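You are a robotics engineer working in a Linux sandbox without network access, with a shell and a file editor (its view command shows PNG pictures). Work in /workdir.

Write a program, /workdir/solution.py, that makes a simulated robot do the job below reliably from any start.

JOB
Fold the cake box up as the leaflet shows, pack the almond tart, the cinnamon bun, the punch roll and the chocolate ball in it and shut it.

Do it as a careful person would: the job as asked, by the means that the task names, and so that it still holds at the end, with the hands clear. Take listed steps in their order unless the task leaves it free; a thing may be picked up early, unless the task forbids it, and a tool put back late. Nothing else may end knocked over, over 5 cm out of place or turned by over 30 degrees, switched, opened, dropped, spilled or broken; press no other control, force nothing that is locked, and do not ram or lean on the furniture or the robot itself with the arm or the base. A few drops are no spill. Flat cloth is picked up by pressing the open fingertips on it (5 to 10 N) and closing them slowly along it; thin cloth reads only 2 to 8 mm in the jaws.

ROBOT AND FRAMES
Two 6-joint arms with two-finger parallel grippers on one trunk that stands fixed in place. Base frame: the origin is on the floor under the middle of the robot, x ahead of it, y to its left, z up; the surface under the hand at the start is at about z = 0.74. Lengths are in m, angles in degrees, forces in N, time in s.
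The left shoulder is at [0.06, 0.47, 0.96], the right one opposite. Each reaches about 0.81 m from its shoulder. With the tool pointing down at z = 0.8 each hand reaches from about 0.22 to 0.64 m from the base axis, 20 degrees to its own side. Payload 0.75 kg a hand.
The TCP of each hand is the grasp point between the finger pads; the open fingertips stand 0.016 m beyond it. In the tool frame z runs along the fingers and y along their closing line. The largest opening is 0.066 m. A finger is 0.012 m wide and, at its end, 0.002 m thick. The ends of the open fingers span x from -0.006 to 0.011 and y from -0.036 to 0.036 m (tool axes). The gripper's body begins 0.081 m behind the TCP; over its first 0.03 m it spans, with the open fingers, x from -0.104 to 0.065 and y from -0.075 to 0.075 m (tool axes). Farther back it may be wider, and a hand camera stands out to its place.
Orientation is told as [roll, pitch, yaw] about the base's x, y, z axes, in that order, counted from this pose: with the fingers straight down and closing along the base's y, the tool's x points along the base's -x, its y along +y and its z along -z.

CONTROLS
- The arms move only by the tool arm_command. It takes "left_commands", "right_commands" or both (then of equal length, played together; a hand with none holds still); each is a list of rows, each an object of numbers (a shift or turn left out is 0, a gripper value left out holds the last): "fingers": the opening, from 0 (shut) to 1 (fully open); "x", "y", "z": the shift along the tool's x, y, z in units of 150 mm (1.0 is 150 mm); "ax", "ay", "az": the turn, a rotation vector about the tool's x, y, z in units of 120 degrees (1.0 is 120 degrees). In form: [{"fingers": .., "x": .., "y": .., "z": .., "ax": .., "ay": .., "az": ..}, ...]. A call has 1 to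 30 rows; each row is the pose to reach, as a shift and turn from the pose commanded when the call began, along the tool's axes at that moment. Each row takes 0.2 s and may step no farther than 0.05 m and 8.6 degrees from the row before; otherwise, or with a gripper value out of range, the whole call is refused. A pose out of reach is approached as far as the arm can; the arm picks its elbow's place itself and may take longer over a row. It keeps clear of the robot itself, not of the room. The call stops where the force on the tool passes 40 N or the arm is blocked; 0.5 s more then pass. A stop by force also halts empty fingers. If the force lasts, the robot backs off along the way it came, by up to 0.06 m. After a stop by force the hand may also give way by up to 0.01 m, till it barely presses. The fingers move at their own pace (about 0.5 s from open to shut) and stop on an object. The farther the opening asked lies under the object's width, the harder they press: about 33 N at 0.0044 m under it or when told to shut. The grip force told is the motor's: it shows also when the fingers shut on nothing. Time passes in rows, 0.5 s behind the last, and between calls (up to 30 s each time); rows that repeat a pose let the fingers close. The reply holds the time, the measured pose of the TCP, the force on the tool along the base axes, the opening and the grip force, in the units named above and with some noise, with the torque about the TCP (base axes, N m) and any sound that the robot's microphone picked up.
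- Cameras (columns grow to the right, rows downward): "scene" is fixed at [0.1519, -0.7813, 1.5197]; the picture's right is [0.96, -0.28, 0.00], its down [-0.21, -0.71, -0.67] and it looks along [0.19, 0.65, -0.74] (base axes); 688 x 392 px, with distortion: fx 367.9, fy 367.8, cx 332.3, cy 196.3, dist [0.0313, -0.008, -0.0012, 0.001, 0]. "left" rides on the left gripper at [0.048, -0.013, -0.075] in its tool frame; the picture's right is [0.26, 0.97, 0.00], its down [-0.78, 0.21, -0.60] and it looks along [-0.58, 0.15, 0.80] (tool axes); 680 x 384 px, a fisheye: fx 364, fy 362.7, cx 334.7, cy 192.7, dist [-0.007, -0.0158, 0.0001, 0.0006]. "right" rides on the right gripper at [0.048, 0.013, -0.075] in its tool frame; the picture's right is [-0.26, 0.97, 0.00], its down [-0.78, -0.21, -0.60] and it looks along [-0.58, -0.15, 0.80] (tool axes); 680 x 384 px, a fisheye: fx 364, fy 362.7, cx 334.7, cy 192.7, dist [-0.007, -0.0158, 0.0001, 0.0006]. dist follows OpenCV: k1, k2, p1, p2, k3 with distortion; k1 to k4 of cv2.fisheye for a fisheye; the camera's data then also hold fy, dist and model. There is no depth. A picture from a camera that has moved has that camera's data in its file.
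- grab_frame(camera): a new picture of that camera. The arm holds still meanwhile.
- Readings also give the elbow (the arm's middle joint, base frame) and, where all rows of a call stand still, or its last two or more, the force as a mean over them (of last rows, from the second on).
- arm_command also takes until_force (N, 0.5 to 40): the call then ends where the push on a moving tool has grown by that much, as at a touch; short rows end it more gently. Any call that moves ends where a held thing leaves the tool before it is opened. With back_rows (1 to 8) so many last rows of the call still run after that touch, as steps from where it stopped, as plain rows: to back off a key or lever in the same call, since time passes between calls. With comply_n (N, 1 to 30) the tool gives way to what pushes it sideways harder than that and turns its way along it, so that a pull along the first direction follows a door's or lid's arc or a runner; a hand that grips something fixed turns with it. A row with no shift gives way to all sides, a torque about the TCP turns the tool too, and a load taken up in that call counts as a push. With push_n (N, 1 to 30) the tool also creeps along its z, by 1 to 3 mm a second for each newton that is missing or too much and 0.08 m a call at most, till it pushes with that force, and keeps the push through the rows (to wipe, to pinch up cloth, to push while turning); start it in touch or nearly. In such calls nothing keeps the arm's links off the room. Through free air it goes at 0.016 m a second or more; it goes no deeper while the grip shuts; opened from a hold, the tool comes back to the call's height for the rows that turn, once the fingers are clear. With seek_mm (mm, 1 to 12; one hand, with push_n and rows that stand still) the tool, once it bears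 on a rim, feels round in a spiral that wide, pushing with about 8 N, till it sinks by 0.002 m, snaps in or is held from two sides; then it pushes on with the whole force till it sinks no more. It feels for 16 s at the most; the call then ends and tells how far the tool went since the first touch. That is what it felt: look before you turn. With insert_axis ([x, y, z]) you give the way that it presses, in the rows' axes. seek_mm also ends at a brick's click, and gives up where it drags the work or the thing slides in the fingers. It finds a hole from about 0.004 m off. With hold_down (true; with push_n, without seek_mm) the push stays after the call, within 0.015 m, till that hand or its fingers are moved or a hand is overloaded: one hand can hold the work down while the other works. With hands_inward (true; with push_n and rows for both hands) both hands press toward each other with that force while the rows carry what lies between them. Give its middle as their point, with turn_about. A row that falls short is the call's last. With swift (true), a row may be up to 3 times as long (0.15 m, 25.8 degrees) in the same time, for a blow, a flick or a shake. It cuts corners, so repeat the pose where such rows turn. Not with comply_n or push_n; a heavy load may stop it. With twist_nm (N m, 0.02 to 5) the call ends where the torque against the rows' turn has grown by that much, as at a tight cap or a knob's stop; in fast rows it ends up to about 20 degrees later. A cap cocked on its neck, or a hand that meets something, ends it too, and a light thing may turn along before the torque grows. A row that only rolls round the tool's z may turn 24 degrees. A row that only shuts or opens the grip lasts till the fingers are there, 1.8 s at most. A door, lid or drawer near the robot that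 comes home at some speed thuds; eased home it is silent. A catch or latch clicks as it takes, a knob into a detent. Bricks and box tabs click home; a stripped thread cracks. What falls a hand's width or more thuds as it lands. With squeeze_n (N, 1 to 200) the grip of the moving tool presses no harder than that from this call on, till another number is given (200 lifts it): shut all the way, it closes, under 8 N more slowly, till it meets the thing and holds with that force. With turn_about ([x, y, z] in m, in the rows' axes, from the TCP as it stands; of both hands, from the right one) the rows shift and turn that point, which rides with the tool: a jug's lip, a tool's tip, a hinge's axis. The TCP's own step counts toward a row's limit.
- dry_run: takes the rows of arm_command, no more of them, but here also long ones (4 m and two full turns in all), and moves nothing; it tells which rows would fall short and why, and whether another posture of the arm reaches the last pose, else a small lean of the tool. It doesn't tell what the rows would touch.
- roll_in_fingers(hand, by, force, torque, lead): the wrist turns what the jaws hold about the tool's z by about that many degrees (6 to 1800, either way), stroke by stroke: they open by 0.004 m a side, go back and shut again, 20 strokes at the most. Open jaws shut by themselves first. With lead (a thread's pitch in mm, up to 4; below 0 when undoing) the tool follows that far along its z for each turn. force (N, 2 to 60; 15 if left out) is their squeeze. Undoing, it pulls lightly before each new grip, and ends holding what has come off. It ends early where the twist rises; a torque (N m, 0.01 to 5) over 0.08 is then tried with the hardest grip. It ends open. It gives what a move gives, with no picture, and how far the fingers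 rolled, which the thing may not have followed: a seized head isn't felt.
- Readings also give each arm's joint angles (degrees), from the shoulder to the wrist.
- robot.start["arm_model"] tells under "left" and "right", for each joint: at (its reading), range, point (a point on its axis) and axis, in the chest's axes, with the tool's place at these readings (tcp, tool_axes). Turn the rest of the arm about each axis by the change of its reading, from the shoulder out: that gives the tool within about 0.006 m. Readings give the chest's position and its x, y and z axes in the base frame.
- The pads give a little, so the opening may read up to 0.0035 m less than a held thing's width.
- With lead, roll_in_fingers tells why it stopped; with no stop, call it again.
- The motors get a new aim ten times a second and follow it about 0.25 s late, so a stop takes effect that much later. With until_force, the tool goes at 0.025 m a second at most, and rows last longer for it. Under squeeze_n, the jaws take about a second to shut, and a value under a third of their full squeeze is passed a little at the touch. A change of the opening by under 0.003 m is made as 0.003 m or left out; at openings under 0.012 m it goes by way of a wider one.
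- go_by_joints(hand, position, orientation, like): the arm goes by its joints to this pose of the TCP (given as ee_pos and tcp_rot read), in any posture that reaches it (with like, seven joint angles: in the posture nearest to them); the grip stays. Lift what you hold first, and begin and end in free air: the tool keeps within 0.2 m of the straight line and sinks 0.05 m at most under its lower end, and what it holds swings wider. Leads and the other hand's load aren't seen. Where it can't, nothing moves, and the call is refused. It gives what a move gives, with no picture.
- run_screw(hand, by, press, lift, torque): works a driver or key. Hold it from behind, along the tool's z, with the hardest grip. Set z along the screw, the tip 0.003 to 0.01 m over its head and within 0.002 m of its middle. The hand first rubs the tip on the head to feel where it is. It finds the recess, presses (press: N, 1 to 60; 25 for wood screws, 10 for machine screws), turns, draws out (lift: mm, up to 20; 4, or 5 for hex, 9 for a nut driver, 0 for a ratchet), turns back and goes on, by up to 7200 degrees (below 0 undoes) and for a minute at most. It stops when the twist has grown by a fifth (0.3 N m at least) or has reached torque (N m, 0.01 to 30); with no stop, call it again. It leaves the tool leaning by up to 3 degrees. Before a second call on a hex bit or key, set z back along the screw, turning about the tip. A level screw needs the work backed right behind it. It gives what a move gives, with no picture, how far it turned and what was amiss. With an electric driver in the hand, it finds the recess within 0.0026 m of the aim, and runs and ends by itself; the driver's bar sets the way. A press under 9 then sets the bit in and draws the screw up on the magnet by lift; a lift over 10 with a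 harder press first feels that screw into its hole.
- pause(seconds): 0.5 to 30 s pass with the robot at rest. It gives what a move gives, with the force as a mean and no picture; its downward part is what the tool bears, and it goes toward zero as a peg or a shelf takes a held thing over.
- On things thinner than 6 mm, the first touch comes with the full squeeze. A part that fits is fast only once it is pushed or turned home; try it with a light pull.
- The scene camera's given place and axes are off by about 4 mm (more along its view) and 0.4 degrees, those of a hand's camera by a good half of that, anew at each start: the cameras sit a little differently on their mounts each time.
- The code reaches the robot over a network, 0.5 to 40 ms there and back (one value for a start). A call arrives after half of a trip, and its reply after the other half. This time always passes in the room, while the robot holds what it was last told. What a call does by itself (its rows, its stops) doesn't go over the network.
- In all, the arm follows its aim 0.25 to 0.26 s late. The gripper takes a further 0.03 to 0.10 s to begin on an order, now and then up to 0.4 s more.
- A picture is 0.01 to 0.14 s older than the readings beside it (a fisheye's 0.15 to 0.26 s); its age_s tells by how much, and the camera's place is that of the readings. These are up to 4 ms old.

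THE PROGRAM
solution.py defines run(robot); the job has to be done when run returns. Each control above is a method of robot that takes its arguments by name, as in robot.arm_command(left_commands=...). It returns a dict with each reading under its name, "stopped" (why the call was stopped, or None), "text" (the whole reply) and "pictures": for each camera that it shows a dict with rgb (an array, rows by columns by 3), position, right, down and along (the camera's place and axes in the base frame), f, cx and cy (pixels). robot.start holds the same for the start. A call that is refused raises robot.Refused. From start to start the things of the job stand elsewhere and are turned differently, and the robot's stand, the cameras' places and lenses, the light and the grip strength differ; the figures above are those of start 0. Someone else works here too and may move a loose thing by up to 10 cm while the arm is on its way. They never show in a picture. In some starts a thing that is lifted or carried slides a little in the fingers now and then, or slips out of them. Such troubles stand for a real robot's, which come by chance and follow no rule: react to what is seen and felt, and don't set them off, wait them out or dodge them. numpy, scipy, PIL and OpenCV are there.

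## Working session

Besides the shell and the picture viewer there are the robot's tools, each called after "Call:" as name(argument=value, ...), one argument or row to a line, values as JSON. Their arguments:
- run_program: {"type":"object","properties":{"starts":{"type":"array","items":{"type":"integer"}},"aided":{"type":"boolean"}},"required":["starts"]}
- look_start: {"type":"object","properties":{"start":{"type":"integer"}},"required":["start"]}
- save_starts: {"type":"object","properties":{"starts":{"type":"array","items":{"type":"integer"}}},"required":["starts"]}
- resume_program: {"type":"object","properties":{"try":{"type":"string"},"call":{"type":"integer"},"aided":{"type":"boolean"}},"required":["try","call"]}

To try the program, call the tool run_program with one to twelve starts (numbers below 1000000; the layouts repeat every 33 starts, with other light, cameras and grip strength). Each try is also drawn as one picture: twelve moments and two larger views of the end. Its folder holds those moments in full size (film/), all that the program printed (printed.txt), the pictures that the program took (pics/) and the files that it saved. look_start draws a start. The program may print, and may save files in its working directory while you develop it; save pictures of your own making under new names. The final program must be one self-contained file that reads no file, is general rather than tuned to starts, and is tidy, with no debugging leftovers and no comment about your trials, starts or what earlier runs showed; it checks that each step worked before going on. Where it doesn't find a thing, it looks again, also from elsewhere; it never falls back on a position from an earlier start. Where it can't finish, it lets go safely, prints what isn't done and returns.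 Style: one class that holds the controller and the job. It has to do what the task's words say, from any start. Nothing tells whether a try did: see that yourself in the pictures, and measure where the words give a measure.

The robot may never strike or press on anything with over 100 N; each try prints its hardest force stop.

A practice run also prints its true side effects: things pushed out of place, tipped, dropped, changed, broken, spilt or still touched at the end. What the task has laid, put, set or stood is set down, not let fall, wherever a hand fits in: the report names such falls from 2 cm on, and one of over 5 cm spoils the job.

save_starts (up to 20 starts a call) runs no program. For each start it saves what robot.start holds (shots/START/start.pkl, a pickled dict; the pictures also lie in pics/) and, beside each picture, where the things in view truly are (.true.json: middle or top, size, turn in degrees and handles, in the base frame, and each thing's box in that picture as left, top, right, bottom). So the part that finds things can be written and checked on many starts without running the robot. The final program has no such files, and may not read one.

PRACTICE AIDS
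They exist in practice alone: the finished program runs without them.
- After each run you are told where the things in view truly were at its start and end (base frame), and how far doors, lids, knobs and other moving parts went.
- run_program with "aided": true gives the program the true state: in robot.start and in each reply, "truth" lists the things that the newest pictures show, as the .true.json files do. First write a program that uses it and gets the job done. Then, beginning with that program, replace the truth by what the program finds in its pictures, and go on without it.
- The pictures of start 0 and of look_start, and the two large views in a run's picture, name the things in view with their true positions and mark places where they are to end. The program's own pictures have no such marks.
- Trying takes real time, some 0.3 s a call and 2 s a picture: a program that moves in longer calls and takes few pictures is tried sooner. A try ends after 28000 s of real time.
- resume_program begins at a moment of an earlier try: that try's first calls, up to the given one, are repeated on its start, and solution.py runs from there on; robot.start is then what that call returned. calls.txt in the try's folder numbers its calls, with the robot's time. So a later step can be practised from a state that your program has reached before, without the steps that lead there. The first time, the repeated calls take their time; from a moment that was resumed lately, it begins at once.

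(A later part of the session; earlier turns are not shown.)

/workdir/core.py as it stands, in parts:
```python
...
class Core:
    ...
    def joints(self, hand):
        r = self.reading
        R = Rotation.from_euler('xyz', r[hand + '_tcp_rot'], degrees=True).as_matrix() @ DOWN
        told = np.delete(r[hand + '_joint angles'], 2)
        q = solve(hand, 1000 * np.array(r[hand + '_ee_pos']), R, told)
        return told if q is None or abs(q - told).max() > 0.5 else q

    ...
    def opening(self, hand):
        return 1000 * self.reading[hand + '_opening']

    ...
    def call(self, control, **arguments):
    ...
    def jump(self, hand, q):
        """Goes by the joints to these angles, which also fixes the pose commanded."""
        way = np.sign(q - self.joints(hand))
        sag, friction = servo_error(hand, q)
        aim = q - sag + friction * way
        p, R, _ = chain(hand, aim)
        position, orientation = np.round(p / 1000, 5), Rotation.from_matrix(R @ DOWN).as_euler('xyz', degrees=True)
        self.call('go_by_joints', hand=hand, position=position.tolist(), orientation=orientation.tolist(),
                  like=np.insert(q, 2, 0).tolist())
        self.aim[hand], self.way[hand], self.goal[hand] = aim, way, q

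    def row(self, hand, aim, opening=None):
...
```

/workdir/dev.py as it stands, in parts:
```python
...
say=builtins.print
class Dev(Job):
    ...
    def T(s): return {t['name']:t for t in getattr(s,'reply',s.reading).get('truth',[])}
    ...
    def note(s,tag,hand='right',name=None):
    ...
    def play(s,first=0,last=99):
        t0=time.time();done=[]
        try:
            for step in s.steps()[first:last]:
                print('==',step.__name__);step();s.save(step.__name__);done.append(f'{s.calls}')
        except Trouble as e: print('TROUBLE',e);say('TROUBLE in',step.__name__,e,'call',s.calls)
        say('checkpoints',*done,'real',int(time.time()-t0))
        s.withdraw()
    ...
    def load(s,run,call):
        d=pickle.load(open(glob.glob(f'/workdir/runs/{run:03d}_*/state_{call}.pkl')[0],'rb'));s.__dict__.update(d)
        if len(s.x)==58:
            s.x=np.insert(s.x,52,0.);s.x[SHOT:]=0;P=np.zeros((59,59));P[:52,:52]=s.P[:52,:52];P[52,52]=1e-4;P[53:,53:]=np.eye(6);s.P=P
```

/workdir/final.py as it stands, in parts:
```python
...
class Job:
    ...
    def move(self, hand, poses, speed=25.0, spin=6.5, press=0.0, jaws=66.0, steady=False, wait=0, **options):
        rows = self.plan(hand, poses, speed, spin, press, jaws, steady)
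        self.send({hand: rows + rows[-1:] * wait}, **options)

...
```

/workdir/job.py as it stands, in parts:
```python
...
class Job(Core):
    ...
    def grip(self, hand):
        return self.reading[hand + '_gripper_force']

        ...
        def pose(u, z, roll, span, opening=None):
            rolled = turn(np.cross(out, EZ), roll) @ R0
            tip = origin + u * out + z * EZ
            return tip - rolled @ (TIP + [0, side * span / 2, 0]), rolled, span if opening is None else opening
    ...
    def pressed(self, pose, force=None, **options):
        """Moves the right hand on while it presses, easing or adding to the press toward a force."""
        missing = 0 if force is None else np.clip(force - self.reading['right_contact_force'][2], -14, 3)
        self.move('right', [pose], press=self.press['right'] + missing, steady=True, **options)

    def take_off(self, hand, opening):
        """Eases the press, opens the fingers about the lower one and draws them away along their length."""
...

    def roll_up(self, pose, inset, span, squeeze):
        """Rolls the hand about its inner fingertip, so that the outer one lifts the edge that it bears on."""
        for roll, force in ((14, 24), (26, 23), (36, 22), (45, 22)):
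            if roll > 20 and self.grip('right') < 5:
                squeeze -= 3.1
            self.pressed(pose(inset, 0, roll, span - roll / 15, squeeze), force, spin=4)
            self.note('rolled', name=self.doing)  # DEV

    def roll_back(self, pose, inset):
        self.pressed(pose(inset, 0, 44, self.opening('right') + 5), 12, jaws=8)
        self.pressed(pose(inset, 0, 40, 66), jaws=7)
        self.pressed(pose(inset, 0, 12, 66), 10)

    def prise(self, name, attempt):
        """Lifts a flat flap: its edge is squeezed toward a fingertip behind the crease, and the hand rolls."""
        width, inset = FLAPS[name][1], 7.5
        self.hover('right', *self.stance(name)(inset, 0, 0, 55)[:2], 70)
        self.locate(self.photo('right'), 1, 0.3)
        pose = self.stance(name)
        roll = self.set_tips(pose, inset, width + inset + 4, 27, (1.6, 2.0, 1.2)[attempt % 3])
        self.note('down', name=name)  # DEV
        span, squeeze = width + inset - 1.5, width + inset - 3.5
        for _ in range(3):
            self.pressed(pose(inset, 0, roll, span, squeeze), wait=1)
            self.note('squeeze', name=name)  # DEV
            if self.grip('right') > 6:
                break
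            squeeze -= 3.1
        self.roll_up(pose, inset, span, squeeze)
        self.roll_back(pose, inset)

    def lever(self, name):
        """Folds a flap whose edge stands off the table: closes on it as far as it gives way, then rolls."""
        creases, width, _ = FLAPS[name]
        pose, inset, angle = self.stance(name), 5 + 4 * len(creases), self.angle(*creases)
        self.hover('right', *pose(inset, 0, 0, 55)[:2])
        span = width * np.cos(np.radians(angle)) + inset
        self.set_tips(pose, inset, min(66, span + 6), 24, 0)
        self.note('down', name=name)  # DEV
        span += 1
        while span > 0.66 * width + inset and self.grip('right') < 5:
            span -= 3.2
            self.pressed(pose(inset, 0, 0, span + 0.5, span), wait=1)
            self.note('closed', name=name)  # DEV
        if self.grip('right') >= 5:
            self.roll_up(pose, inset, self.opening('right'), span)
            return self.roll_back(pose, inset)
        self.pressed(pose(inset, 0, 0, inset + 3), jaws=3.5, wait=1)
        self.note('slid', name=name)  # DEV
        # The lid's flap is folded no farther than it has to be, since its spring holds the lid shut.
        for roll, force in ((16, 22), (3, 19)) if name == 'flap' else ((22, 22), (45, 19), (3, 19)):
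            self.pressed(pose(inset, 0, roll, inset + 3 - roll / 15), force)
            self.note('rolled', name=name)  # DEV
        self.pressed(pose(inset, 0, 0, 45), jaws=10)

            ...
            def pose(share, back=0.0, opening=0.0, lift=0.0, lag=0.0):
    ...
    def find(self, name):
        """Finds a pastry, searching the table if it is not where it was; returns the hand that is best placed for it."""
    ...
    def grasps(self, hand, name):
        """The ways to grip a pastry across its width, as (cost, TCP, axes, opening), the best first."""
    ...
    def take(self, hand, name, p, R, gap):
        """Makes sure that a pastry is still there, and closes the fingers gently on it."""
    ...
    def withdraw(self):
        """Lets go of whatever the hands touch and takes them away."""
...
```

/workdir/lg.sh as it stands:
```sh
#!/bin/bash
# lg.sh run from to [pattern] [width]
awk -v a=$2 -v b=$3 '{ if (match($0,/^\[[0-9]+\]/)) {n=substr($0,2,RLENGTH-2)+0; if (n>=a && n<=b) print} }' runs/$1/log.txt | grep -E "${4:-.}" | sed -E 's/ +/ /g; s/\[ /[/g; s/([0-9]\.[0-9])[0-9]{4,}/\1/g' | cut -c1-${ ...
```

```bash
cd /workdir && python3 - <<'E'
t=open('job.py').read()
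a=t.index('    def roll_up(self');b=t.index('    def prise(self')
t=t[:a]+'''    def roll_up(self, pose, inset, squeeze):
        """Rolls the hand about its inner fingertip and back, so that the outer one lifts the edge that it bears on.

        The hand draws inward as it rolls, which makes the table's friction help to hold the card.
        """
        shut = self.opening('right') - 12
        for roll in (14, 26, 36, 45):
            self.pressed(pose(inset + roll / 6, 0, roll, self.opening('right') - 1, shut), 23, spin=4, squeeze_n=squeeze)
            self.note('rolled', name=self.doing)  # DEV
        self.pressed(pose(inset + 7, 0, 44, self.opening('right') + 5), 12, squeeze_n=200)
        self.pressed(pose(inset + 6, 0, 40, 66), jaws=7)
        self.pressed(pose(inset + 5, 0, 12, 66), 10)

'''+t[b:]
t=t.replace('''        self.roll_up(pose, inset, span, squeeze)
        self.roll_back(pose, inset)
''','''        self.roll_up(pose, inset, 7)
''')
t=t.replace('''            self.roll_up(pose, inset, self.opening('right'), span)
            return self.roll_back(pose, inset)
''','''            return self.roll_up(pose, inset, 5.5)
''')
open('job.py','w').write(t)
E
grep -n "told = gap" -B4 -A3 core.py
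cat > solution.py <<'E'
import sys;sys.path.insert(0,'/workdir')
from dev import *
def run(robot):
    s=Dev(robot);s.load(72,744);s.play(5,7)
E
```

```text
614-                sag, friction = servo_error(hand, q, pressed + t * (press - pressed))
615-                # The jaws take no step under 3 mm.
616-                gap = before + t * (opening - before)
617-                if min(abs(gap - told), abs(gap - opening)) > 3.05 or t == 1:
618:                    told = gap
619-                rows.append((q - sag + friction * way, told))
620-            p0, R0, before, pressed = p, R, opening, press
621-        self.goal[hand], self.way[hand], self.press[hand], self.gap[hand] = q, way, press, before
```

Call:
resume_program(
  try="072_start10",
  call=744,
  aided=true,
)

```text
start 10: the program ran to its end; ended at 1322 s after 314 calls; force stops 0; side effects: none; picture: runs/073_start10/film.png
truly, at the start (base frame, m): cake box middle [0.36, -0.033, 0.741], turned 150.0 degrees; almond tart middle [0.376, 0.209, 0.752], turned -99.0 degrees; cake box inside top [0.359, -0.034, 0.742], turned 150.0 degrees; cinnamon bun middle [0.368, 0.37, 0.753], turned -107.0 degrees; punch roll middle [0.213, 0.184, 0.752], turned -106.0 degrees; chocolate ball middle [0.54, 0.176, 0.756], turned 60.0 degrees; cake box right side middle [0.265, 0.023, 0.741], turned to -0.0 degrees (shut 90.0, open 0.0); cake box front wall middle [0.417, 0.065, 0.741], turned to -0.0 degrees (shut 90.0, open 0.0); cake box back wall middle [0.302, -0.13, 0.741], turned to -0.0 degrees (shut 90.0, open 0.0); cake box left side middle [0.454, -0.088, 0.741], turned to -0.0 degrees (shut 90.0, open 0.0); cake box wall top middle [0.431, 0.089, 0.741], turned to -0.0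 degrees (shut 90.0, open 0.0); cake box right front ear middle [0.323, 0.121, 0.741], turned to -0.0 degrees (shut 90.0, open 0.0); cake box right back ear middle [0.208, -0.074, 0.741], turned to 0.0 degrees (shut 90.0, open 0.0); cake box inner wall middle [0.446, 0.113, 0.741], turned to -0.0 degrees (shut 90.0, open 0.0); cake box left front ear middle [0.512, 0.01, 0.741], turned to -0.0 degrees (shut 90.0, open 0.0); cake box left back ear middle [0.397, -0.185, 0.741], turned to 0.0 degrees (shut 90.0, open 0.0)
truly, at the end (base frame, m): cake box middle [0.341, -0.133, 0.741], turned 180.0 degrees; almond tart middle [0.349, 0.24, 0.752], turned -99.0 degrees; cake box inside top [0.341, -0.134, 0.742], turned 180.0 degrees; cinnamon bun middle [0.368, 0.37, 0.753], turned -107.0 degrees; punch roll middle [0.294, 0.309, 0.753], turned -107.0 degrees; chocolate ball middle [0.54, 0.176, 0.756], turned 60.0 degrees; cake box lid flap middle [0.339, -0.433, 0.836], turned to 49.6 degrees (shut 90.0, open 0.0); cake box right lid wing middle [0.259, -0.343, 0.809], turned to 86.8 degrees (shut 90.0, open 0.0); cake box lid middle [0.34, -0.347, 0.788], turned to -1.7 degrees (shut 90.0, open 0.0); cake box left lid wing middle [0.422, -0.344, 0.809], turned to 84.5 degrees (shut 90.0, open 0.0); cake box right back ear middle [0.285, -0.216, 0.767], turned to 92.1 degrees (shut 90.0, open 0.0); cake box back wall middle [0.34, -0.244, 0.75], turned to 21.3 degrees (shut 90.0, open 0.0); cake box left back ear middle [0.397, -0.217, 0.767], turned to 92.1 degrees (shut 90.0, open 0.0); cake box right side middle [0.257, -0.132, 0.767], turned to 89.6 degrees (shut 90.0, open 0.0); cake box left side middle [0.425, -0.133, 0.767], turned to 89.3 degrees (shut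 90.0, open 0.0); cake box wall top middle [0.341, -0.048, 0.793], turned to 87.0 degrees (shut 90.0, open 0.0)
truly, parts that move: cake box right side turns from 90 (shut) to 0 (open) degrees: -0 at the start, -0 to 89.6 on the way, 89.6 at the end; cake box front wall turns from 90 (shut) to 0 (open) degrees: -0 at the start, -0 to 89.5 on the way, 89.5 at the end; cake box back wall turns from 90 (shut) to 0 (open) degrees: -0 at the start, -1.9 to 90.5 on the way, 21.3 at the end; cake box left side turns from 90 (shut) to 0 (open) degrees: -0 at the start, -0 to 89.9 on the way, 89.3 at the end; cake box wall top turns from 90 (shut) to 0 (open) degrees: -0 at the start, -0 to 88.4 on the way, 87 at the end; cake box right front ear turns from 90 (shut) to 0 (open) degrees: -0 at the start, -0 to 89.6 on the way, 89.6 at the end; cake box right back ear turns from 90 (shut) to 0 (open) degrees: 0 at the start, -11.1 to 172 on the way, 92.1 at the end; cake box inner wall turns from 90 (shut) to 0 (open) degrees: -0 at the start, -0 to 92.2 on the way, 92.2 at the end
checkpoints 1023 1057 real 488
```

```bash
cd /workdir && ./lg.sh 073_start10 744 1023 'flap |wing. |STOP' 130 | grep -v "see right\|pinched\|bent\|slack\|lagged\|again\|flat\|carried" | cut -c1-90;  ./lg.sh 073_start10 1023 1060 . 330
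```

```text
[759] flap down: in (-7.9, 4.0) out (48.9, 2.4) op 56.8 g 0.0 F 1,26 | 0.1
[760] flap squeeze: in (-7.8, 3.8) out (43.3, 2.3) op 51.2 g 3.6 F 0,29 | 0.2
[761] flap squeeze: in (-7.7, 3.9) out (42.8, 2.5) op 50.5 g 12.8 F 2,27 | 0.3
[762] flap rolled: in (-8.0, 4.1) out (40.8, 16.0) op 50.2 g 4.7 F 4,27 | 18.1
[763] flap rolled: in (-8.4, 4.4) out (36.0, 25.6) op 49.2 g 5.8 F 6,29 | 31.7
[764] flap rolled: in (-8.4, 4.6) out (30.6, 32.8) op 48.2 g 5.4 F 6,25 | 43.4
[765] flap rolled: in (-8.6, 4.7) out (24.7, 37.7) op 46.9 g 5.8 F 8,24 | 53.3
[781] flap down: in (-8.9, 4.0) out (47.5, 3.9) op 56.4 g 0.1 F 1,25 | 17.5
[782] flap closed: in (-9.1, 3.9) out (40.1, 3.7) op 49.2 g 3.2 F 1,26 | 17.5
[783] flap closed: in (-9.2, 3.8) out (40.0, 3.9) op 49.2 g 13.2 F 3,30 | 18.0
[784] flap rolled: in (-9.5, 4.2) out (37.0, 15.6) op 47.9 g 5.6 F 4,20 | 34.8
[785] flap rolled: in (-10.0, 4.6) out (32.0, 24.6) op 46.5 g 5.1 F 6,24 | 49.0
[786] flap rolled: in (-9.8, 4.4) out (26.8, 30.4) op 44.9 g 4.6 F 8,25 | 60.7
[787] flap rolled: in (-10.2, 4.9) out (20.6, 35.1) op 43.2 g 3.2 F 9,27 | 71.4
[803] flap down: in (-9.5, 4.1) out (41.7, 3.7) op 51.2 g 0.0 F 1,25 | 33.9
[804] flap closed: in (-9.8, 3.9) out (33.8, 3.7) op 43.6 g 0.8 F 2,29 | 34.0
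[805] flap closed: in (-9.6, 4.0) out (31.3, 3.8) op 40.9 g 1.9 F 1,26 | 38.6
[806] flap closed: in (-9.5, 3.9) out (28.1, 3.5) op 37.6 g 1.9 F 2,25 | 44.5
[807] flap slid: in (-9.7, 4.0) out (2.8, 4.0) op 12.5 g 0.1 F 2,27 | 79.7
[808] flap rolled: in (-10.1, 4.2) out (-0.3, 6.8) op 10.2 g 0.0 F 3,28 | 97.4
[809] flap rolled: in (-10.0, 4.1) out (0.9, 4.8) op 10.9 g 0.0 F 1,18 | 85.6
[830] wing+ down: in (-6.5, 3.4) out (47.3, 1.8) op 53.8 g 0.0 F 6,34 | 0.3
[831] wing+ squeeze: in (-6.5, 3.4) out (43.6, 1.6) op 50.2 g 6.6 F 7,29 | 0.2
[832] wing+ rolled: in (-6.7, 3.7) out (41.3, 15.5) op 49.5 g 5.1 F 11,23 | 18.3
[833] wing+ rolled: in (-6.8, 4.0) out (36.7, 25.3) op 48.5 g 7.6 F 14,26 | 32.1
[834] wing+ rolled: in (-7.0, 4.4) out (31.2, 32.6) op 47.5 g 4.2 F 16,28 | 43.7
[835] wing+ rolled: in (-7.1, 4.8) out (25.6, 37.9) op 46.5 g 6.7 F 16,23 | 53.9
[851] wing+ down: in (-10.4, 3.2) out (45.7, 2.9) op 56.1 g 0.1 F 2,26 | 22.9
[852] wing+ closed: in (-9.9, 3.6) out (39.3, 3.5) op 49.2 g 3.5 F 6,24 | 23.5
[853] wing+ closed: in (-10.1, 3.5) out (39.1, 3.4) op 49.2 g 12.8 F 9,27 | 23.6
[854] wing+ rolled: in (-10.1, 3.9) out (35.7, 15.2) op 47.2 g 4.3 F 9,21 | 41.2
[855] wing+ rolled: in (-10.5, 4.3) out (30.1, 24.2) op 45.2 g 4.8 F 15,27 | 56.8
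[856] wing+ rolled: in (-10.8, 4.6) out (24.0, 29.8) op 42.9 g 5.5 F 15,25 | 69.4
[857] wing+ rolled: in (-13.8, 4.4) out (10.9, 28.8) op 34.7 g 0.1 F 13,18 | 95.6
[873] wing+ down: in (-11.4, 3.6) out (31.8, 3.4) op 43.2 g 0.1 F 1,22 | 50.5
[874] wing+ closed: in (-11.3, 3.7) out (24.0, 3.6) op 35.3 g 1.1 F 4,18 | 53.1
[875] wing+ slid: in (-11.0, 3.4) out (1.9, 3.4) op 12.9 g 2.1 F 8,23 | 83.1
[876] wing+ rolled: in (-11.4, 4.3) out (-1.5, 8.2) op 10.6 g 0.3 F 11,23 | 111.6
[877] wing+ rolled: in (-12.0, 4.9) out (-6.0, 10.7) op 8.3 g 0.1 F 11,24 | 132.4
[878] wing+ rolled: in (-11.4, 3.6) out (0.1, 4.3) op 11.6 g 4.3 F 1,16 | 95.2
[926] wing- down: in (-5.9, 3.8) out (49.2, 2.4) op 55.1 g 0.1 F -5,28 | 0.3
[927] wing- squeeze: in (-6.0, 3.4) out (43.8, 1.8) op 49.8 g 6.4 F -2,31 | 0.3
[928] wing- rolled: in (-6.2, 3.8) out (41.5, 15.9) op 49.2 g 6.9 F 2,25 | 18.3
[929] wing- rolled: in (-5.7, 4.1) out (30.6, 21.7) op 40.3 g 0.0 F 2,17 | 7.8
[930] wing- rolled: in (-6.5, 4.2) out (22.3, 24.6) op 35.3 g 0.1 F 5,21 | 7.8
[931] wing- rolled: in (-6.0, 4.5) out (18.5, 28.2) op 34.0 g 0.1 F 9,24 | 7.8
[951] wing- down: in (-7.2, 3.9) out (47.9, 1.7) op 55.1 g 0.1 F -6,28 | 7.8
[952] wing- squeeze: in (-3.2, 3.7) out (46.3, 1.9) op 49.5 g 4.6 F 4,25 | 7.8
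[953] wing- squeeze: in (-3.3, 3.6) out (43.2, 1.9) op 46.5 g 7.5 F 4,26 | 7.8
[954] wing- rolled: in (-3.6, 4.0) out (40.4, 15.3) op 45.5 g 11.9 F 7,21 | 25.6
[955] wing- rolled: in (-3.4, 4.1) out (37.0, 23.6) op 44.9 g 5.4 F 10,23 | 38.0
[956] wing- rolled: in (-3.9, 4.5) out (32.7, 30.1) op 44.6 g 5.1 F 11,22 | 47.8
[957] wing- rolled: in (-3.8, 4.7) out (27.4, 35.1) op 43.6 g 5.6 F 10,31 | 57.6
[973] wing- down: in (-10.8, 3.7) out (44.0, 3.4) op 54.8 g 0.1 F 1,23 | 26.2
[974] wing- closed: in (-10.6, 3.6) out (37.9, 3.1) op 48.5 g 5.4 F 1,26 | 26.2
[975] wing- rolled: in (-10.5, 3.8) out (34.4, 14.8) op 46.2 g 4.9 F 0,24 | 45.2
[976] wing- rolled: in (-10.9, 4.1) out (28.4, 23.0) op 43.6 g 4.9 F 4,20 | 60.7
[977] wing- rolled: in (-11.0, 4.4) out (22.7, 28.3) op 41.3 g 4.7 F 4,22 | 73.1
[978] wing- rolled: in (-11.8, 4.9) out (16.0, 31.7) op 38.6 g 4.2 F 9,23 | 85.1
[994] wing- down: in (-10.4, 3.5) out (37.4, 3.3) op 47.9 g 0.1 F 1,24 | 41.4
[995] wing- closed: in (-10.5, 3.6) out (29.8, 3.1) op 40.3 g 2.1 F 3,26 | 42.1
[996] wing- closed: in (-10.4, 3.4) out (26.5, 3.0) op 37.0 g 1.6 F 3,25 | 47.8
[997] wing- slid: in (-10.3, 3.5) out (1.9, 3.4) op 12.2 g 2.4 F 2,26 | 81.8
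[998] wing- rolled: in (-10.4, 3.9) out (-0.3, 7.9) op 10.9 g 0.1 F -2,26 | 105.1
[999] wing- rolled: in (-9.4, 4.3) out (-3.7, 9.8) op 7.9 g 0.0 F -1,21 | 127.1
[1000] wing- rolled: in (-9.4, 3.9) out (2.4, 4.6) op 11.9 g 0.1 F 2,11 | 84.6
[1023] see right 0.86 box [375.9 -39. 156.3] err [-0.4 0.4 0.2] {'wing-': (87, 86)} [106.8, 102.8]
[1029] pinched: tips [2.6 -89.3 37.8] [2.7 -83.7 38.1] op 5.6 g 33.1 F [11. -6. 2.] | box [377. -40. 156.] 1 front 90 top 88 inner 92 flap 50 side+ 90 side- 89 ear- 90 heel+ 92 heel- 92
[1030] carried: tips [1.2 -89.2 37.9] [1.2 -83.6 38.2] op 5.6 g 33.0 F [4. -8. 5.] | box [341.1 -132.4 179.9] 2 front 90 top 88 inner 92 side+ 90 side- 89 ear- 90 heel+ 92 heel- 92 wing+ 87
[1036] see right 0.98 box [339.9 -131.3 179.9] err [-1.2 1.2 0. ] {} 
[1042] held: tips [36.6 -22.4 6.7] [-29.4 -21.6 6.5] op 66.0 g 0.0 F [3. -4. 20.] | box [341.1 -132.6 179.9] 0 front 90 top 87 inner 92 side+ 90 side- 89 ear+ 90 heel+ 92 heel- 92 wing+ 87
[1047] pinched: tips [-82.1 230.5 29.2] [-81.4 230.5 29.3] op 0.7 g 32.6 F [2. 0. 1.] | box [341.1 -132.3 179.9] 0 front 90 top 87 inner 92 flap 50 side+ 90 side- 89 ear+ 90 heel+ 92 wing- 86
[1048] raised: tips [-82.9 53.8 146.1] [-82.2 53.7 146.1] op 0.7 g 32.8 F [13. 14. 0.] | box [340.9 -132.5 179.9] 0 front 90 top 87 inner 92 back 90 lid 2 flap 50 side+ 90 side- 89 ear+ 90 wing- 85
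[1049] lowered: tips [-82.2 167.7 124.2] [-81.5 167.7 124.3] op 0.7 g 33.1 F [-5. -3. 1.] | box [341.1 -132.3 179.9] 0 front 90 top 87 inner 92 lid 4 flap 50 side+ 90 side- 89 ear+ 90 heel+ 92 wing- 84
[1057] see right 0.99 box [338.6 -131.5 179.9] err [-2. 1.1 0.2] {'back': (22, 21), 'lid': (-4, -2)} [194.8, 193.6, 194.8, 140.8]
```

```bash
cd /workdir && sed -i 's/self.roll_up(pose, inset, 7)/self.roll_up(pose, inset, 8)/' job.py && cat > solution.py <<'E'
import sys;sys.path.insert(0,'/workdir')
from dev import *
def run(robot):
    s=Dev(robot);s.load(73,1057);s.play(7,9)
E
```

```text
(no output)
```

Call:
resume_program(
  try="073_start10",
  call=1057,
  aided=true,
)

```text
start 10: the program ran to its end; ended at 1525 s after 200 calls; force stops 1, the hardest at 47 N; side effects: none; picture: runs/074_start10/film.png
truly, at the start (base frame, m): cake box middle [0.36, -0.033, 0.741], turned 150.0 degrees; almond tart middle [0.376, 0.209, 0.752], turned -99.0 degrees; cake box inside top [0.359, -0.034, 0.742], turned 150.0 degrees; cinnamon bun middle [0.368, 0.37, 0.753], turned -107.0 degrees; punch roll middle [0.213, 0.184, 0.752], turned -106.0 degrees; chocolate ball middle [0.54, 0.176, 0.756], turned 60.0 degrees; cake box right side middle [0.265, 0.023, 0.741], turned to -0.0 degrees (shut 90.0, open 0.0); cake box front wall middle [0.417, 0.065, 0.741], turned to -0.0 degrees (shut 90.0, open 0.0); cake box back wall middle [0.302, -0.13, 0.741], turned to -0.0 degrees (shut 90.0, open 0.0); cake box left side middle [0.454, -0.088, 0.741], turned to -0.0 degrees (shut 90.0, open 0.0); cake box wall top middle [0.431, 0.089, 0.741], turned to -0.0 degrees (shut 90.0, open 0.0); cake box right front ear middle [0.323, 0.121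, 0.741], turned to -0.0 degrees (shut 90.0, open 0.0); cake box right back ear middle [0.208, -0.074, 0.741], turned to 0.0 degrees (shut 90.0, open 0.0); cake box inner wall middle [0.446, 0.113, 0.741], turned to -0.0 degrees (shut 90.0, open 0.0); cake box left front ear middle [0.512, 0.01, 0.741], turned to -0.0 degrees (shut 90.0, open 0.0); cake box left back ear middle [0.397, -0.185, 0.741], turned to 0.0 degrees (shut 90.0, open 0.0)
truly, at the end (base frame, m): cake box middle [0.361, 0.012, 0.741], turned -179.0 degrees; almond tart middle [0.327, 0.045, 0.754], turned -136.0 degrees; cake box inside top [0.361, 0.01, 0.742], turned -179.0 degrees; cinnamon bun middle [0.385, -0.014, 0.755], turned -109.0 degrees; punch roll middle [0.319, -0.025, 0.755], turned -44.0 degrees; chocolate ball middle [0.394, 0.049, 0.758], turned 46.0 degrees; cake box wall top middle [0.36, 0.097, 0.793], turned to 85.1 degrees (shut 90.0, open 0.0); cake box front wall middle [0.36, 0.099, 0.767], turned to 89.5 degrees (shut 90.0, open 0.0); cake box inner wall middle [0.36, 0.094, 0.768], turned to 94.0 degrees (shut 90.0, open 0.0); cake box lid flap middle [0.36, 0.09, 0.769], turned to 86.9 degrees (shut 90.0, open 0.0); cake box right back ear middle [0.306, -0.074, 0.767], turned to 89.5 degrees (shut 90.0, open 0.0); cake box back wall middle [0.362, -0.076, 0.767], turned to 87.8 degrees (shut 90.0, open 0.0); cake box left back ear middle [0.418, -0.073, 0.767], turned to 89.6 degrees (shut 90.0, open 0.0)
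truly, parts that move: cake box right side turns from 90 (shut) to 0 (open) degrees: -0 at the start, -0 to 89.6 on the way, 89.5 at the end; cake box front wall turns from 90 (shut) to 0 (open) degrees: -0 at the start, -0 to 89.7 on the way, 89.5 at the end; cake box back wall turns from 90 (shut) to 0 (open) degrees: -0 at the start, -2 to 90.5 on the way, 87.8 at the end; cake box left side turns from 90 (shut) to 0 (open) degrees: -0 at the start, -0 to 89.3 on the way, 89.3 at the end; cake box wall top turns from 90 (shut) to 0 (open) degrees: -0 at the start, -0 to 88.3 on the way, 85.1 at the end; cake box right front ear turns from 90 (shut) to 0 (open) degrees: -0 at the start, -0 to 89.6 on the way, 89.6 at the end; cake box right back ear turns from 90 (shut) to 0 (open) degrees: 0 at the start, 0 to 93.3 on the way, 89.5 at the end; cake box inner wall turns from 90 (shut) to 0 (open) degrees: -0 at the start, -0 to 94 on the way, 94 at the end
checkpoints 1222 1256 real 191
```

```bash
cd /workdir && ./lg.sh 074_start10 1057 1222 'pastry|STOP|see' 150;  ./lg.sh 074_start10 1222 1300 . 330 | sed 's/front 90 top .. inner .. //; s/side. .. //g; s/ear. .. //g;s/heel. .. //g'; ls runs/074_start10/film | tail -4
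```

```text
[1070] see right 0.94 box [359.8 9.3 180. ] err [-2.7 1.6 0.3] {'inner': (90, 94)} 
[1075] see left 0.98 box [360.4 9.9 179.8] err [-2. 1.7 0.1] {'inner': (90, 94)} 
[1078] pastry almond tart left 0.81 [345.8 242.1 82.2] err [-3.2 2.1 181.2] 0
[1092] pastry almond tart left 0.87 [345.8 241.9 81.5] err [-3.2 1.9 180.5] 0
[1106] pastry almond tart left 0.88 [326.7 43.1 40.7] err [0.7 1.1 176.7] 0
[1109] see left 0.87 box [356.7 11.7 180.3] err [-2.6 1.6 0.1] {'inner': (90, 94)} 
[1112] pastry cinnamon bun left 1.02 [362.7 374.1 0. ] err [-5.3 4.1 107. ] 0
[1134] pastry cinnamon bun left 1.04 [363.6 372.5 0. ] err [-4.4 2.5 107. ] 0
[1148] pastry cinnamon bun left 0.67 [383.9 -14.6 0. ] err [0.9 2.4 109. ] 0
[1151] see left 0.98 box [357.7 10.9 180.2] err [-2.6 1.6 0.1] {'inner': (90, 94)} 
[1154] pastry punch roll left 0.95 [289.6 309.5 74.3] err [-4.4 0.5 181.3] 0
[1168] pastry punch roll left 0.90 [289.4 308.5 75.6] err [-4.6 -0.5 182.6] 0
[1181] pastry punch roll left 0.93 [319.9 -28.3 -43.7] err [1.9 -1.3 1.3] 0
[1184] see left 0.98 box [357. 10.9 180.4] err [-3.2 1.6 0.3] {'inner': (90, 94), 'back': (25, 22)} 
[1187] pastry chocolate ball left 0.75 [536.3 179.7 0. ] err [-3.7 3.7 -60. ] 0
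[1209] pastry chocolate ball left 0.73 [536.4 179.5 0. ] err [-3.6 3.5 -60. ] 0
[1222] pastry chocolate ball left 0.88 [391.2 47.7 0. ] err [-1.8 2.7 -45. ] 0
[1222] pastry chocolate ball left 0.88 [391.2 47.7 0. ] err [-1.8 2.7 -45. ] 0
[1226] see right 0.95 box [356.7 10.4 180.7] err [-3.6 1.6 0.5] {'inner': (90, 94)} 
[1228] forked: tips [0.6 232.5 81.9] [0.1 286.3 44.1] op 65.7 g 0.1 F [5. 2. 3.] | box [360.3 9. 180.1] 0 inner 94 back 22 flap 50 wing+ 87 wing- 85
[1229] upright: tips [2.8 37.2 198.2] [2.3 103.2 198.5] op 66.0 g 0.5 F [7. 11. -3.] | box [360.5 8.8 180.2] 0 top 85 back 81 lid 6 flap 50 wing+ 87 wing- 85
[1230] 45: tips [3.9 -60.4 205.8] [4.1 -13.7 159.1] op 66.0 g 0.4 F [-1. -1. 4.] | box [361.3 12.1 180.8] 0 lid 43 flap 50 wing+ 87 wing- 86
[1231] 66: tips [5. 0.5 100.9] [5. 11.7 89.7] op 15.8 g 0.1 F [-1. -2. 3.] | box [361.1 12.4 180.6] 0 top 85 back 90 lid 65 flap 50 wing+ 88 wing- 87
[1233] taken: tips [5.1 -109.6 93.2] [5.2 -45. 107.1] op 66.0 g 0.1 F [-0. 2. 4.] | box [361. 12.5 180.7] 0 back 90 lid 68 flap 51 wing+ 88 wing- 88
[1235] backed: tips [4.9 91.4 37.3] [5. 102.5 26.1] op 15.8 g 0.1 F [5. 5. 3.] | box [361. 12.5 180.7] 0 back 90 lid 68 flap 51 wing+ 88
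[1236] tucking: tips [4.4 -91.3 90.5] [4.1 -44.9 103.5] op 48.2 g 1.0 F [-0. 1. 2.] | box [361.1 12. 180.6] 0 back 86 lid 74 flap 64 wing- 88
[1237] tucking: tips [4.5 -83.7 87.1] [4.4 -40.8 101.5] op 45.2 g 0.7 F [-5. 6. -2.] | box [361.4 11.8 180.3] 0 back 86 lid 74 flap 78 wing- 88
[1238] tucking: tips [3.6 -80. 84.7] [3.3 -39.7 98.5] op 42.6 g 0.8 F [6. -9. 3.] | box [361.6 11.6 180.3] 0 back 86 lid 75 flap 87 wing- 88
[1239] tucking: tips [3.9 -75.8 87.2] [3.2 -37.6 98.9] op 39.9 g 0.7 F [5. -9. 2.] | box [362. 11.4 180. ] 0 back 86 lid 75 flap 95 wing- 88
[1243] tucked: tips [3.8 -72.1 87.4] [4. -34. 99.2] op 39.9 g 0.9 F [0. -2. 3.] | box [360.5 11.3 181. ] 0 back 86 lid 75 flap 104 wing- 88
[1244] entered: tips [3.7 -77.2 67.8] [3.8 -40.3 82.9] op 39.9 g 0.6 F [0. 0. 3.] | box [361. 11.1 180.7] 0 back 87 lid 81 flap 100 wing- 88
[1245] freed: tips [3.6 -104.2 65.4] [3.4 -40.2 81.6] op 66.0 g 0.4 F [4. -5. 2.] | box [361.1 11.6 180.6] 0 back 87 lid 81 flap 93 wing- 88
[1246] home 87: tips [4. -111.9 60.2] [3.8 -46.1 66. ] op 66.0 g 0.3 F [5. -6. 2.] | box [361.1 11.7 180.6] 0 back 88 lid 88 flap 91 wing- 88
[1247] home 91: tips [6.6 -113.1 48.6] [6.5 -47.3 54. ] op 66.0 g 0.6 F [1. -1. 3.] | box [361.1 11.8 180.6] 0 back 88 lid 93 flap 87 wing+ 88
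[1251] off: tips [4.4 126.3 101.9] [4.5 137.5 90.7] op 15.8 g 0.0 F [-5. -4. -5.] | box [361.3 11.8 180.6] 0 top 85 back 88 lid 93 flap 87 wing+ 88 wing- 88
[1256] see right 0.97 box [359.9 13.9 180.9] err [-1.3 2.1 0.3] {'inner': (90, 94), 'back': (87, 88), 'lid': (91, 93), 'flap': (90, 87), 'wing-': (85, 88)} [158.0, 146.0, -33.9, -98.7, -2.8, -60.8]
08_1317s.png
09_1389s.png
10_1463s.png
11_1525s.png
```

View /workdir/runs/074_start10/film.png

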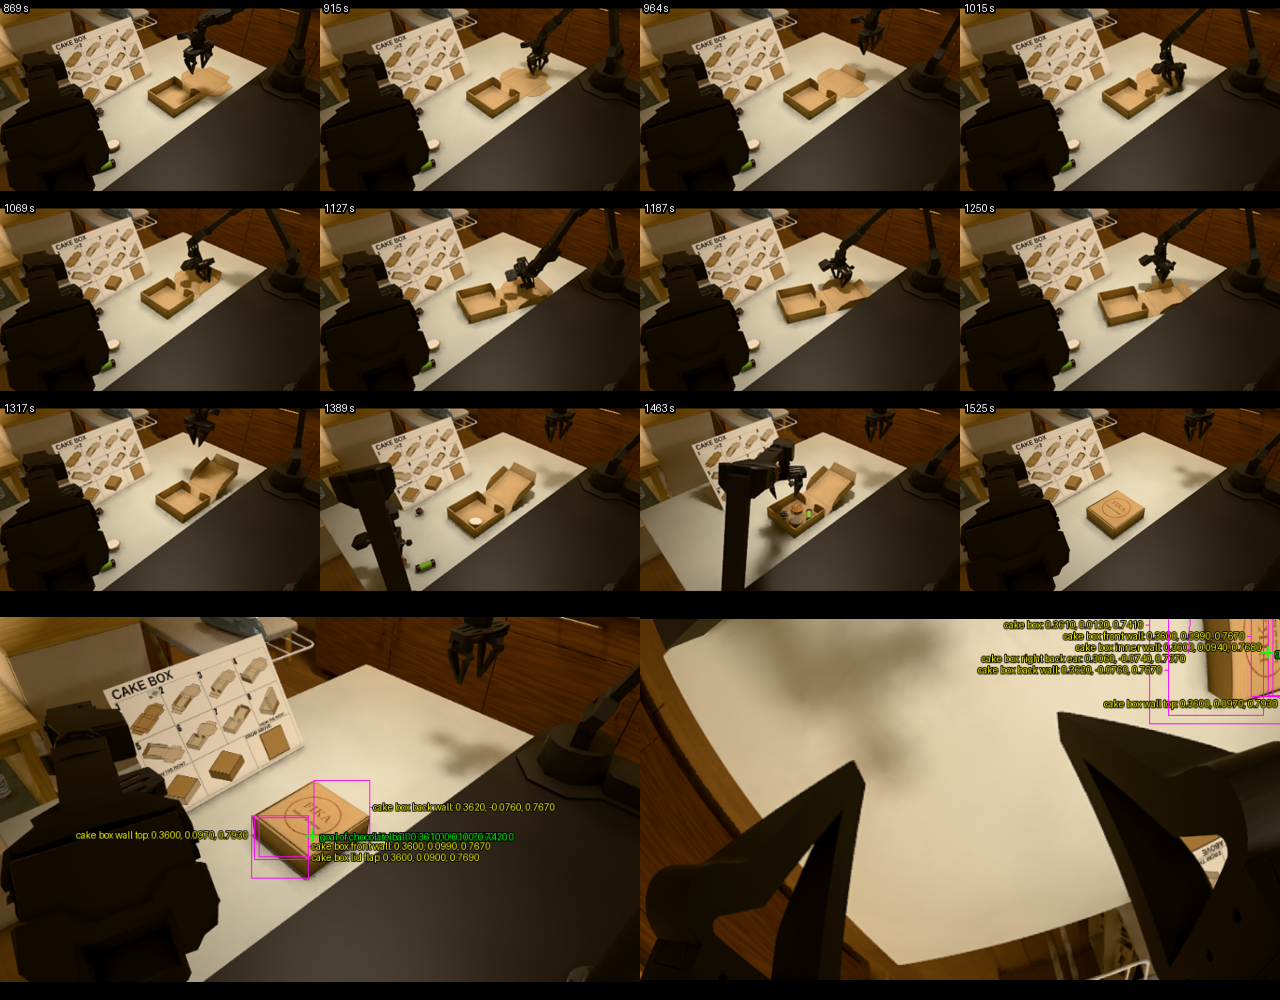

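```bash
cd /workdir && grep -n -i "stop\|force" runs/074_start10/calls.txt | cut -c1-250 | tail; sed -n '1057,1072p' runs/074_start10/calls.txt | cut -c1-150; ./lg.sh 074_start10 1057 1070 . 250; ./lg.sh 074_start10 1070 1222 'gripp|carry' 90
```

```text
1057 1320.8 s grab_frame
1058 1322.3 s go_by_joints
1059 1324.5 s go_by_joints
1060 1325.7 s arm_command
1061 1326.7 s arm_command
1062 1327.7 s arm_command
1063 1328.8 s arm_command
1064 1332.4 s arm_command
1065 1334.0 s arm_command
1066 1334.9 s arm_command
1067 1336.6 s go_by_joints
1068 1338.3 s go_by_joints
1069 1339.3 s pause
1070 1339.3 s grab_frame
1071 1341.5 s go_by_joints
1072 1343.2 s arm_command
[1063] pinched: tips [1.1 -88.5 40.3] [1.1 -82.9 40.4] op 5.6 g 32.9 F [-8. 16. 1.] | box [340.7 -133.9 179.9] 0 front 90 top 87 inner 94 flap 50 side+ 90 side- 89 ear+ 90 heel+ 92 heel- 92 wing+ 87
[1064] carried: tips [3. -88.9 37.7] [3. -83.3 37.7] op 5.6 g 32.8 F [-4. 6. 7.] | box [362.4 8.1 179.7] 0 front 90 top 87 inner 94 back 22 flap 50 side+ 90 side- 89 ear+ 90 heel+ 92 heel- 92
[1070] see right 0.94 box [359.8 9.3 180. ] err [-2.7 1.6 0.3] {'inner': (90, 94)} 
[1095] gripped: tips [-0.7 -232.1 3.5] [35.9 -237.2 3.5] op 37.0 g 4.0 F [-3. 4. 1.] | box
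[1096] gripped: tips [-0.2 -232.2 3.6] [35.4 -237.1 3.6] op 36.0 g 2.1 F [-3. 3. 0.] | box
[1097] gripped: tips [-0.2 -232.2 3.6] [35.4 -237.1 3.6] op 36.0 g 2.3 F [-2. 3. 0.] | box
[1098] carrying: tips [-1.5 -231.4 42.3] [34.2 -236.4 42.5] op 36.0 g 2.1 F [-0. 0. -5.] |
[1099] carrying: tips [23.5 -22.4 14.1] [47.5 -46.5 14.2] op 34.0 g 4.7 F [0. -2. 2.] | bo
[1100] carrying: tips [24.3 -23.1 7.6] [48. -47. 7.5] op 33.7 g 4.9 F [-2. 2. 3.] | box [3
[1137] gripped: tips [14.4 -379.9 4.3] [-23.6 -348.1 4.2] op 49.5 g 1.4 F [3. -2. -0.] | b
[1138] gripped: tips [11.9 -378. 4.5] [-21.9 -349.9 4.4] op 43.9 g 11.8 F [3. -1. 1.] | bo
[1139] gripped: tips [11.9 -378. 4.5] [-22.1 -349.7 4.4] op 44.2 g 4.1 F [4. -2. 2.] | box
[1140] carrying: tips [12.4 -377.7 45.2] [-21.4 -349.3 45.4] op 44.2 g 3.6 F [1. 0. -5.] |
[1141] carrying: tips [-7.3 8.5 10.4] [-38.6 39.7 9.6] op 44.2 g 4.0 F [9. -14. 2.] | box 
[1142] carrying: tips [-7.7 8.9 4.9] [-38.7 39.9 4.1] op 43.9 g 2.9 F [7. -12. 3.] | box [
[1171] gripped: tips [57.2 -296.1 5.4] [78.2 -302. 5.2] op 21.8 g 3.1 F [1. -0. -0.] | box
[1172] gripped: tips [57.2 -296.1 5.4] [78.2 -302. 5.2] op 21.8 g 3.5 F [0. -0. -1.] | box
[1173] carrying: tips [59.3 -297.8 45.2] [80.3 -303.8 45.1] op 21.8 g 3.1 F [1. 1. -6.] | 
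[1174] carrying: tips [34. 28.3 16.3] [49.4 43.8 16.3] op 21.8 g 2.8 F [-0. 2. 2.] | box [
[1175] carrying: tips [34. 28.3 8.4] [49.4 43.7 8.4] op 21.8 g 2.6 F [-1. 1. 3.] | box [36
[1212] gripped: tips [-187.5 -185.7 7.3] [-168.1 -152.6 7.4] op 38.3 g 2.4 F [1. 0. -0.] |
[1213] gripped: tips [-187.5 -185.7 7.4] [-168.1 -152.6 7.5] op 38.3 g 2.1 F [0. -0. 1.] |
[1214] carrying: tips [-185.6 -186.1 42.8] [-166.2 -153.1 42.8] op 38.3 g 2.4 F [0. -1. -5
[1215] carrying: tips [-45.9 -51. 16.4] [-18.8 -24. 16.5] op 38.3 g 1.9 F [-1. 2. 2.] | bo
[1216] carrying: tips [-46. -51. 9.5] [-18.9 -23.9 9.6] op 38.3 g 2.5 F [-0. 1. 4.] | box 
```

```bash
cd /workdir && awk 'NR>1056{d=$2-p; if($4=="go_by_joints") printf "%s:%.1f ",$1,d} {p=$2}' runs/074_start10/calls.txt; python3 - <<'E'
t=open('core.py').read()
t=t.replace('''        self.call('go_by_joints', hand=hand, position=position.tolist(), orientation=orientation.tolist(),
                  like=np.insert(q, 2, 0).tolist())
        self.aim[hand], self.way[hand], self.goal[hand] = aim, way, q
''','''        stopped = self.call('go_by_joints', hand=hand, position=position.tolist(), orientation=orientation.tolist(),
                            like=np.insert(q, 2, 0).tolist())['stopped']
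        self.aim[hand], self.way[hand], self.goal[hand] = aim, way, q
        if stopped:
            self.note('JUMPSTOP ' + stopped[:150] + str(q) + str(self.joints(hand)), hand)  # DEV
''')
open('core.py','w').write(t)
E
```

```text
1058:1.5 1059:2.2 1067:1.7 1068:1.7 1071:2.2 1073:1.7 1076:2.1 1089:1.6 1104:2.1 1107:1.0 1110:2.3 1131:1.8 1146:1.7 1149:1.2 1152:2.4 1165:1.0 1179:1.0 1182:1.1 1185:1.7 1206:1.1 1220:1.0 1223:1.7 1224:1.6 1227:2.2 1232:1.5 1250:1.6 1254:2.2 1257:3.4 
```

Call:
resume_program(
  try="073_start10",
  call=1057,
  aided=true,
)

```text
start 10: the program ran to its end; ended at 1526 s after 199 calls; force stops 0; side effects: none; picture: runs/075_start10/film.png
truly, at the start (base frame, m): cake box middle [0.36, -0.033, 0.741], turned 150.0 degrees; almond tart middle [0.376, 0.209, 0.752], turned -99.0 degrees; cake box inside top [0.359, -0.034, 0.742], turned 150.0 degrees; cinnamon bun middle [0.368, 0.37, 0.753], turned -107.0 degrees; punch roll middle [0.213, 0.184, 0.752], turned -106.0 degrees; chocolate ball middle [0.54, 0.176, 0.756], turned 60.0 degrees; cake box right side middle [0.265, 0.023, 0.741], turned to -0.0 degrees (shut 90.0, open 0.0); cake box front wall middle [0.417, 0.065, 0.741], turned to -0.0 degrees (shut 90.0, open 0.0); cake box back wall middle [0.302, -0.13, 0.741], turned to -0.0 degrees (shut 90.0, open 0.0); cake box left side middle [0.454, -0.088, 0.741], turned to -0.0 degrees (shut 90.0, open 0.0); cake box wall top middle [0.431, 0.089, 0.741], turned to -0.0 degrees (shut 90.0, open 0.0); cake box right front ear middle [0.323, 0.121, 0.741], turned to -0.0 degrees (shut 90.0, open 0.0); cake box right back ear middle [0.208, -0.074, 0.741], turned to 0.0 degrees (shut 90.0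, open 0.0); cake box inner wall middle [0.446, 0.113, 0.741], turned to -0.0 degrees (shut 90.0, open 0.0); cake box left front ear middle [0.512, 0.01, 0.741], turned to -0.0 degrees (shut 90.0, open 0.0); cake box left back ear middle [0.397, -0.185, 0.741], turned to 0.0 degrees (shut 90.0, open 0.0)
truly, at the end (base frame, m): cake box middle [0.359, 0.013, 0.741], turned -179.0 degrees; almond tart middle [0.323, 0.046, 0.754], turned -135.0 degrees; cake box inside top [0.359, 0.012, 0.742], turned -179.0 degrees; cinnamon bun middle [0.384, -0.014, 0.755], turned -109.0 degrees; punch roll middle [0.319, -0.023, 0.755], turned -44.0 degrees; chocolate ball middle [0.395, 0.051, 0.758], turned 46.0 degrees; cake box wall top middle [0.356, 0.098, 0.793], turned to 85.3 degrees (shut 90.0, open 0.0); cake box front wall middle [0.356, 0.1, 0.767], turned to 89.5 degrees (shut 90.0, open 0.0); cake box inner wall middle [0.357, 0.095, 0.768], turned to 93.9 degrees (shut 90.0, open 0.0); cake box lid flap middle [0.357, 0.092, 0.77], turned to 87.3 degrees (shut 90.0, open 0.0); cake box right back ear middle [0.305, -0.073, 0.767], turned to 89.5 degrees (shut 90.0, open 0.0); cake box back wall middle [0.361, -0.075, 0.767], turned to 87.7 degrees (shut 90.0, open 0.0); cake box left back ear middle [0.417, -0.07, 0.767], turned to 89.6 degrees (shut 90.0, open 0.0)
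truly, parts that move: cake box right side turns from 90 (shut) to 0 (open) degrees: -0 at the start, -0 to 89.6 on the way, 89.5 at the end; cake box front wall turns from 90 (shut) to 0 (open) degrees: -0 at the start, -0 to 89.6 on the way, 89.5 at the end; cake box back wall turns from 90 (shut) to 0 (open) degrees: -0 at the start, -0 to 90.5 on the way, 87.7 at the end; cake box left side turns from 90 (shut) to 0 (open) degrees: -0 at the start, -0 to 89.2 on the way, 89.2 at the end; cake box wall top turns from 90 (shut) to 0 (open) degrees: -0 at the start, -0 to 86.9 on the way, 85.3 at the end; cake box right front ear turns from 90 (shut) to 0 (open) degrees: -0 at the start, -0 to 89.6 on the way, 89.6 at the end; cake box right back ear turns from 90 (shut) to 0 (open) degrees: 0 at the start, 0 to 92.3 on the way, 89.5 at the end; cake box inner wall turns from 90 (shut) to 0 (open) degrees: -0 at the start, -0 to 93.9 on the way, 93.9 at the end
checkpoints 1219 1255 real 197
```

```bash
cd /workdir && awk 'NR>1056{d=$2-p; if($4=="go_by_joints") printf "%s:%.1f ",$1,d} {p=$2}' runs/075_start10/calls.txt; echo; tail -3 runs/074_start10/calls.txt; tail -3 runs/075_start10/calls.txt; grep -c STOP runs/074_start10/log.txt; ./lg.sh 075_start10 1070 1222 'gripp' 90; ls runs/074_start10 | grep -v "shot_\|fit_"; ls runs/074_start10/pics | tail -5; ./lg.sh 074_start10 1070 1300 'REFUS' 200
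```

```text
1058:1.5 1059:2.2 1067:1.6 1068:1.7 1071:2.2 1073:1.7 1076:2.1 1089:1.6 1103:2.1 1106:1.0 1109:2.2 1130:1.8 1144:1.7 1147:1.2 1150:2.5 1163:1.1 1177:1.0 1180:1.0 1183:1.8 1204:1.0 1217:1.0 1220:1.7 1221:1.6 1224:2.2 1229:1.5 1249:1.6 1253:2.2 1256:3.4 
1255 1521.7 s pause
1256 1521.8 s grab_frame
1257 1525.2 s go_by_joints
1254 1522.8 s pause
1255 1522.8 s grab_frame
1256 1526.2 s go_by_joints
0
[1095] gripped: tips [-1.9 -233.7 3.3] [34.4 -238.5 3.4] op 36.6 g 3.3 F [-2. 3. 0.] | box
[1096] gripped: tips [-1.6 -233.7 3.3] [34.1 -238.4 3.4] op 36.0 g 2.5 F [-3. 2. -0.] | bo
[1136] gripped: tips [5. -378.3 4.6] [-28.1 -350.6 4.8] op 43.2 g 3.7 F [2. -2. 2.] | box 
[1137] gripped: tips [5. -378.7 4.7] [-28.3 -350.6 4.7] op 43.6 g 4.2 F [3. -3. 2.] | box 
[1169] gripped: tips [56. -299.6 2.7] [74.6 -305.3 2.8] op 19.5 g 2.9 F [-1. 0. -1.] | box
[1170] gripped: tips [55.8 -299.6 2.7] [75. -305.5 2.9] op 20.1 g 5.0 F [-2. 1. 0.] | box 
[1209] gripped: tips [-189.7 -183.7 0.8] [-171.2 -152.1 1. ] op 36.6 g 5.7 F [4. -2. 3.] |
[1210] gripped: tips [-189.7 -183.7 0.8] [-171.2 -152.1 1. ] op 36.6 g 5.2 F [4. -3. 3.] |
calls.txt
film
film.png
log.txt
pics
printed.txt
solution.py
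state_1222.pkl
state_1256.pkl
1293_left.png
1297_right.json
1297_right.png
1327_right.json
1327_right.png
```

```bash
cd /workdir && cat > solution.py <<'E'
import sys;sys.path.insert(0,'/workdir')
from dev import *
import job
def run(robot):
    s=Dev(robot);s.load(73,1057)
    for name,f in (('cinnamon bun',12),('punch roll',8),('almond tart',6),('chocolate ball',20)):
        hand=s.find(name);_,p,R,gap=s.grasps(hand,name)[0]
        s.take(hand,name,p,R,gap)
        s.move(hand,[(p,R,0)],steady=True,wait=3,squeeze_n=f);say(name,f,s.grip(hand),s.opening(hand),s.T().get(name))
        s.take_off(hand,66)
    s.withdraw()
E
```

```text
(no output)
```

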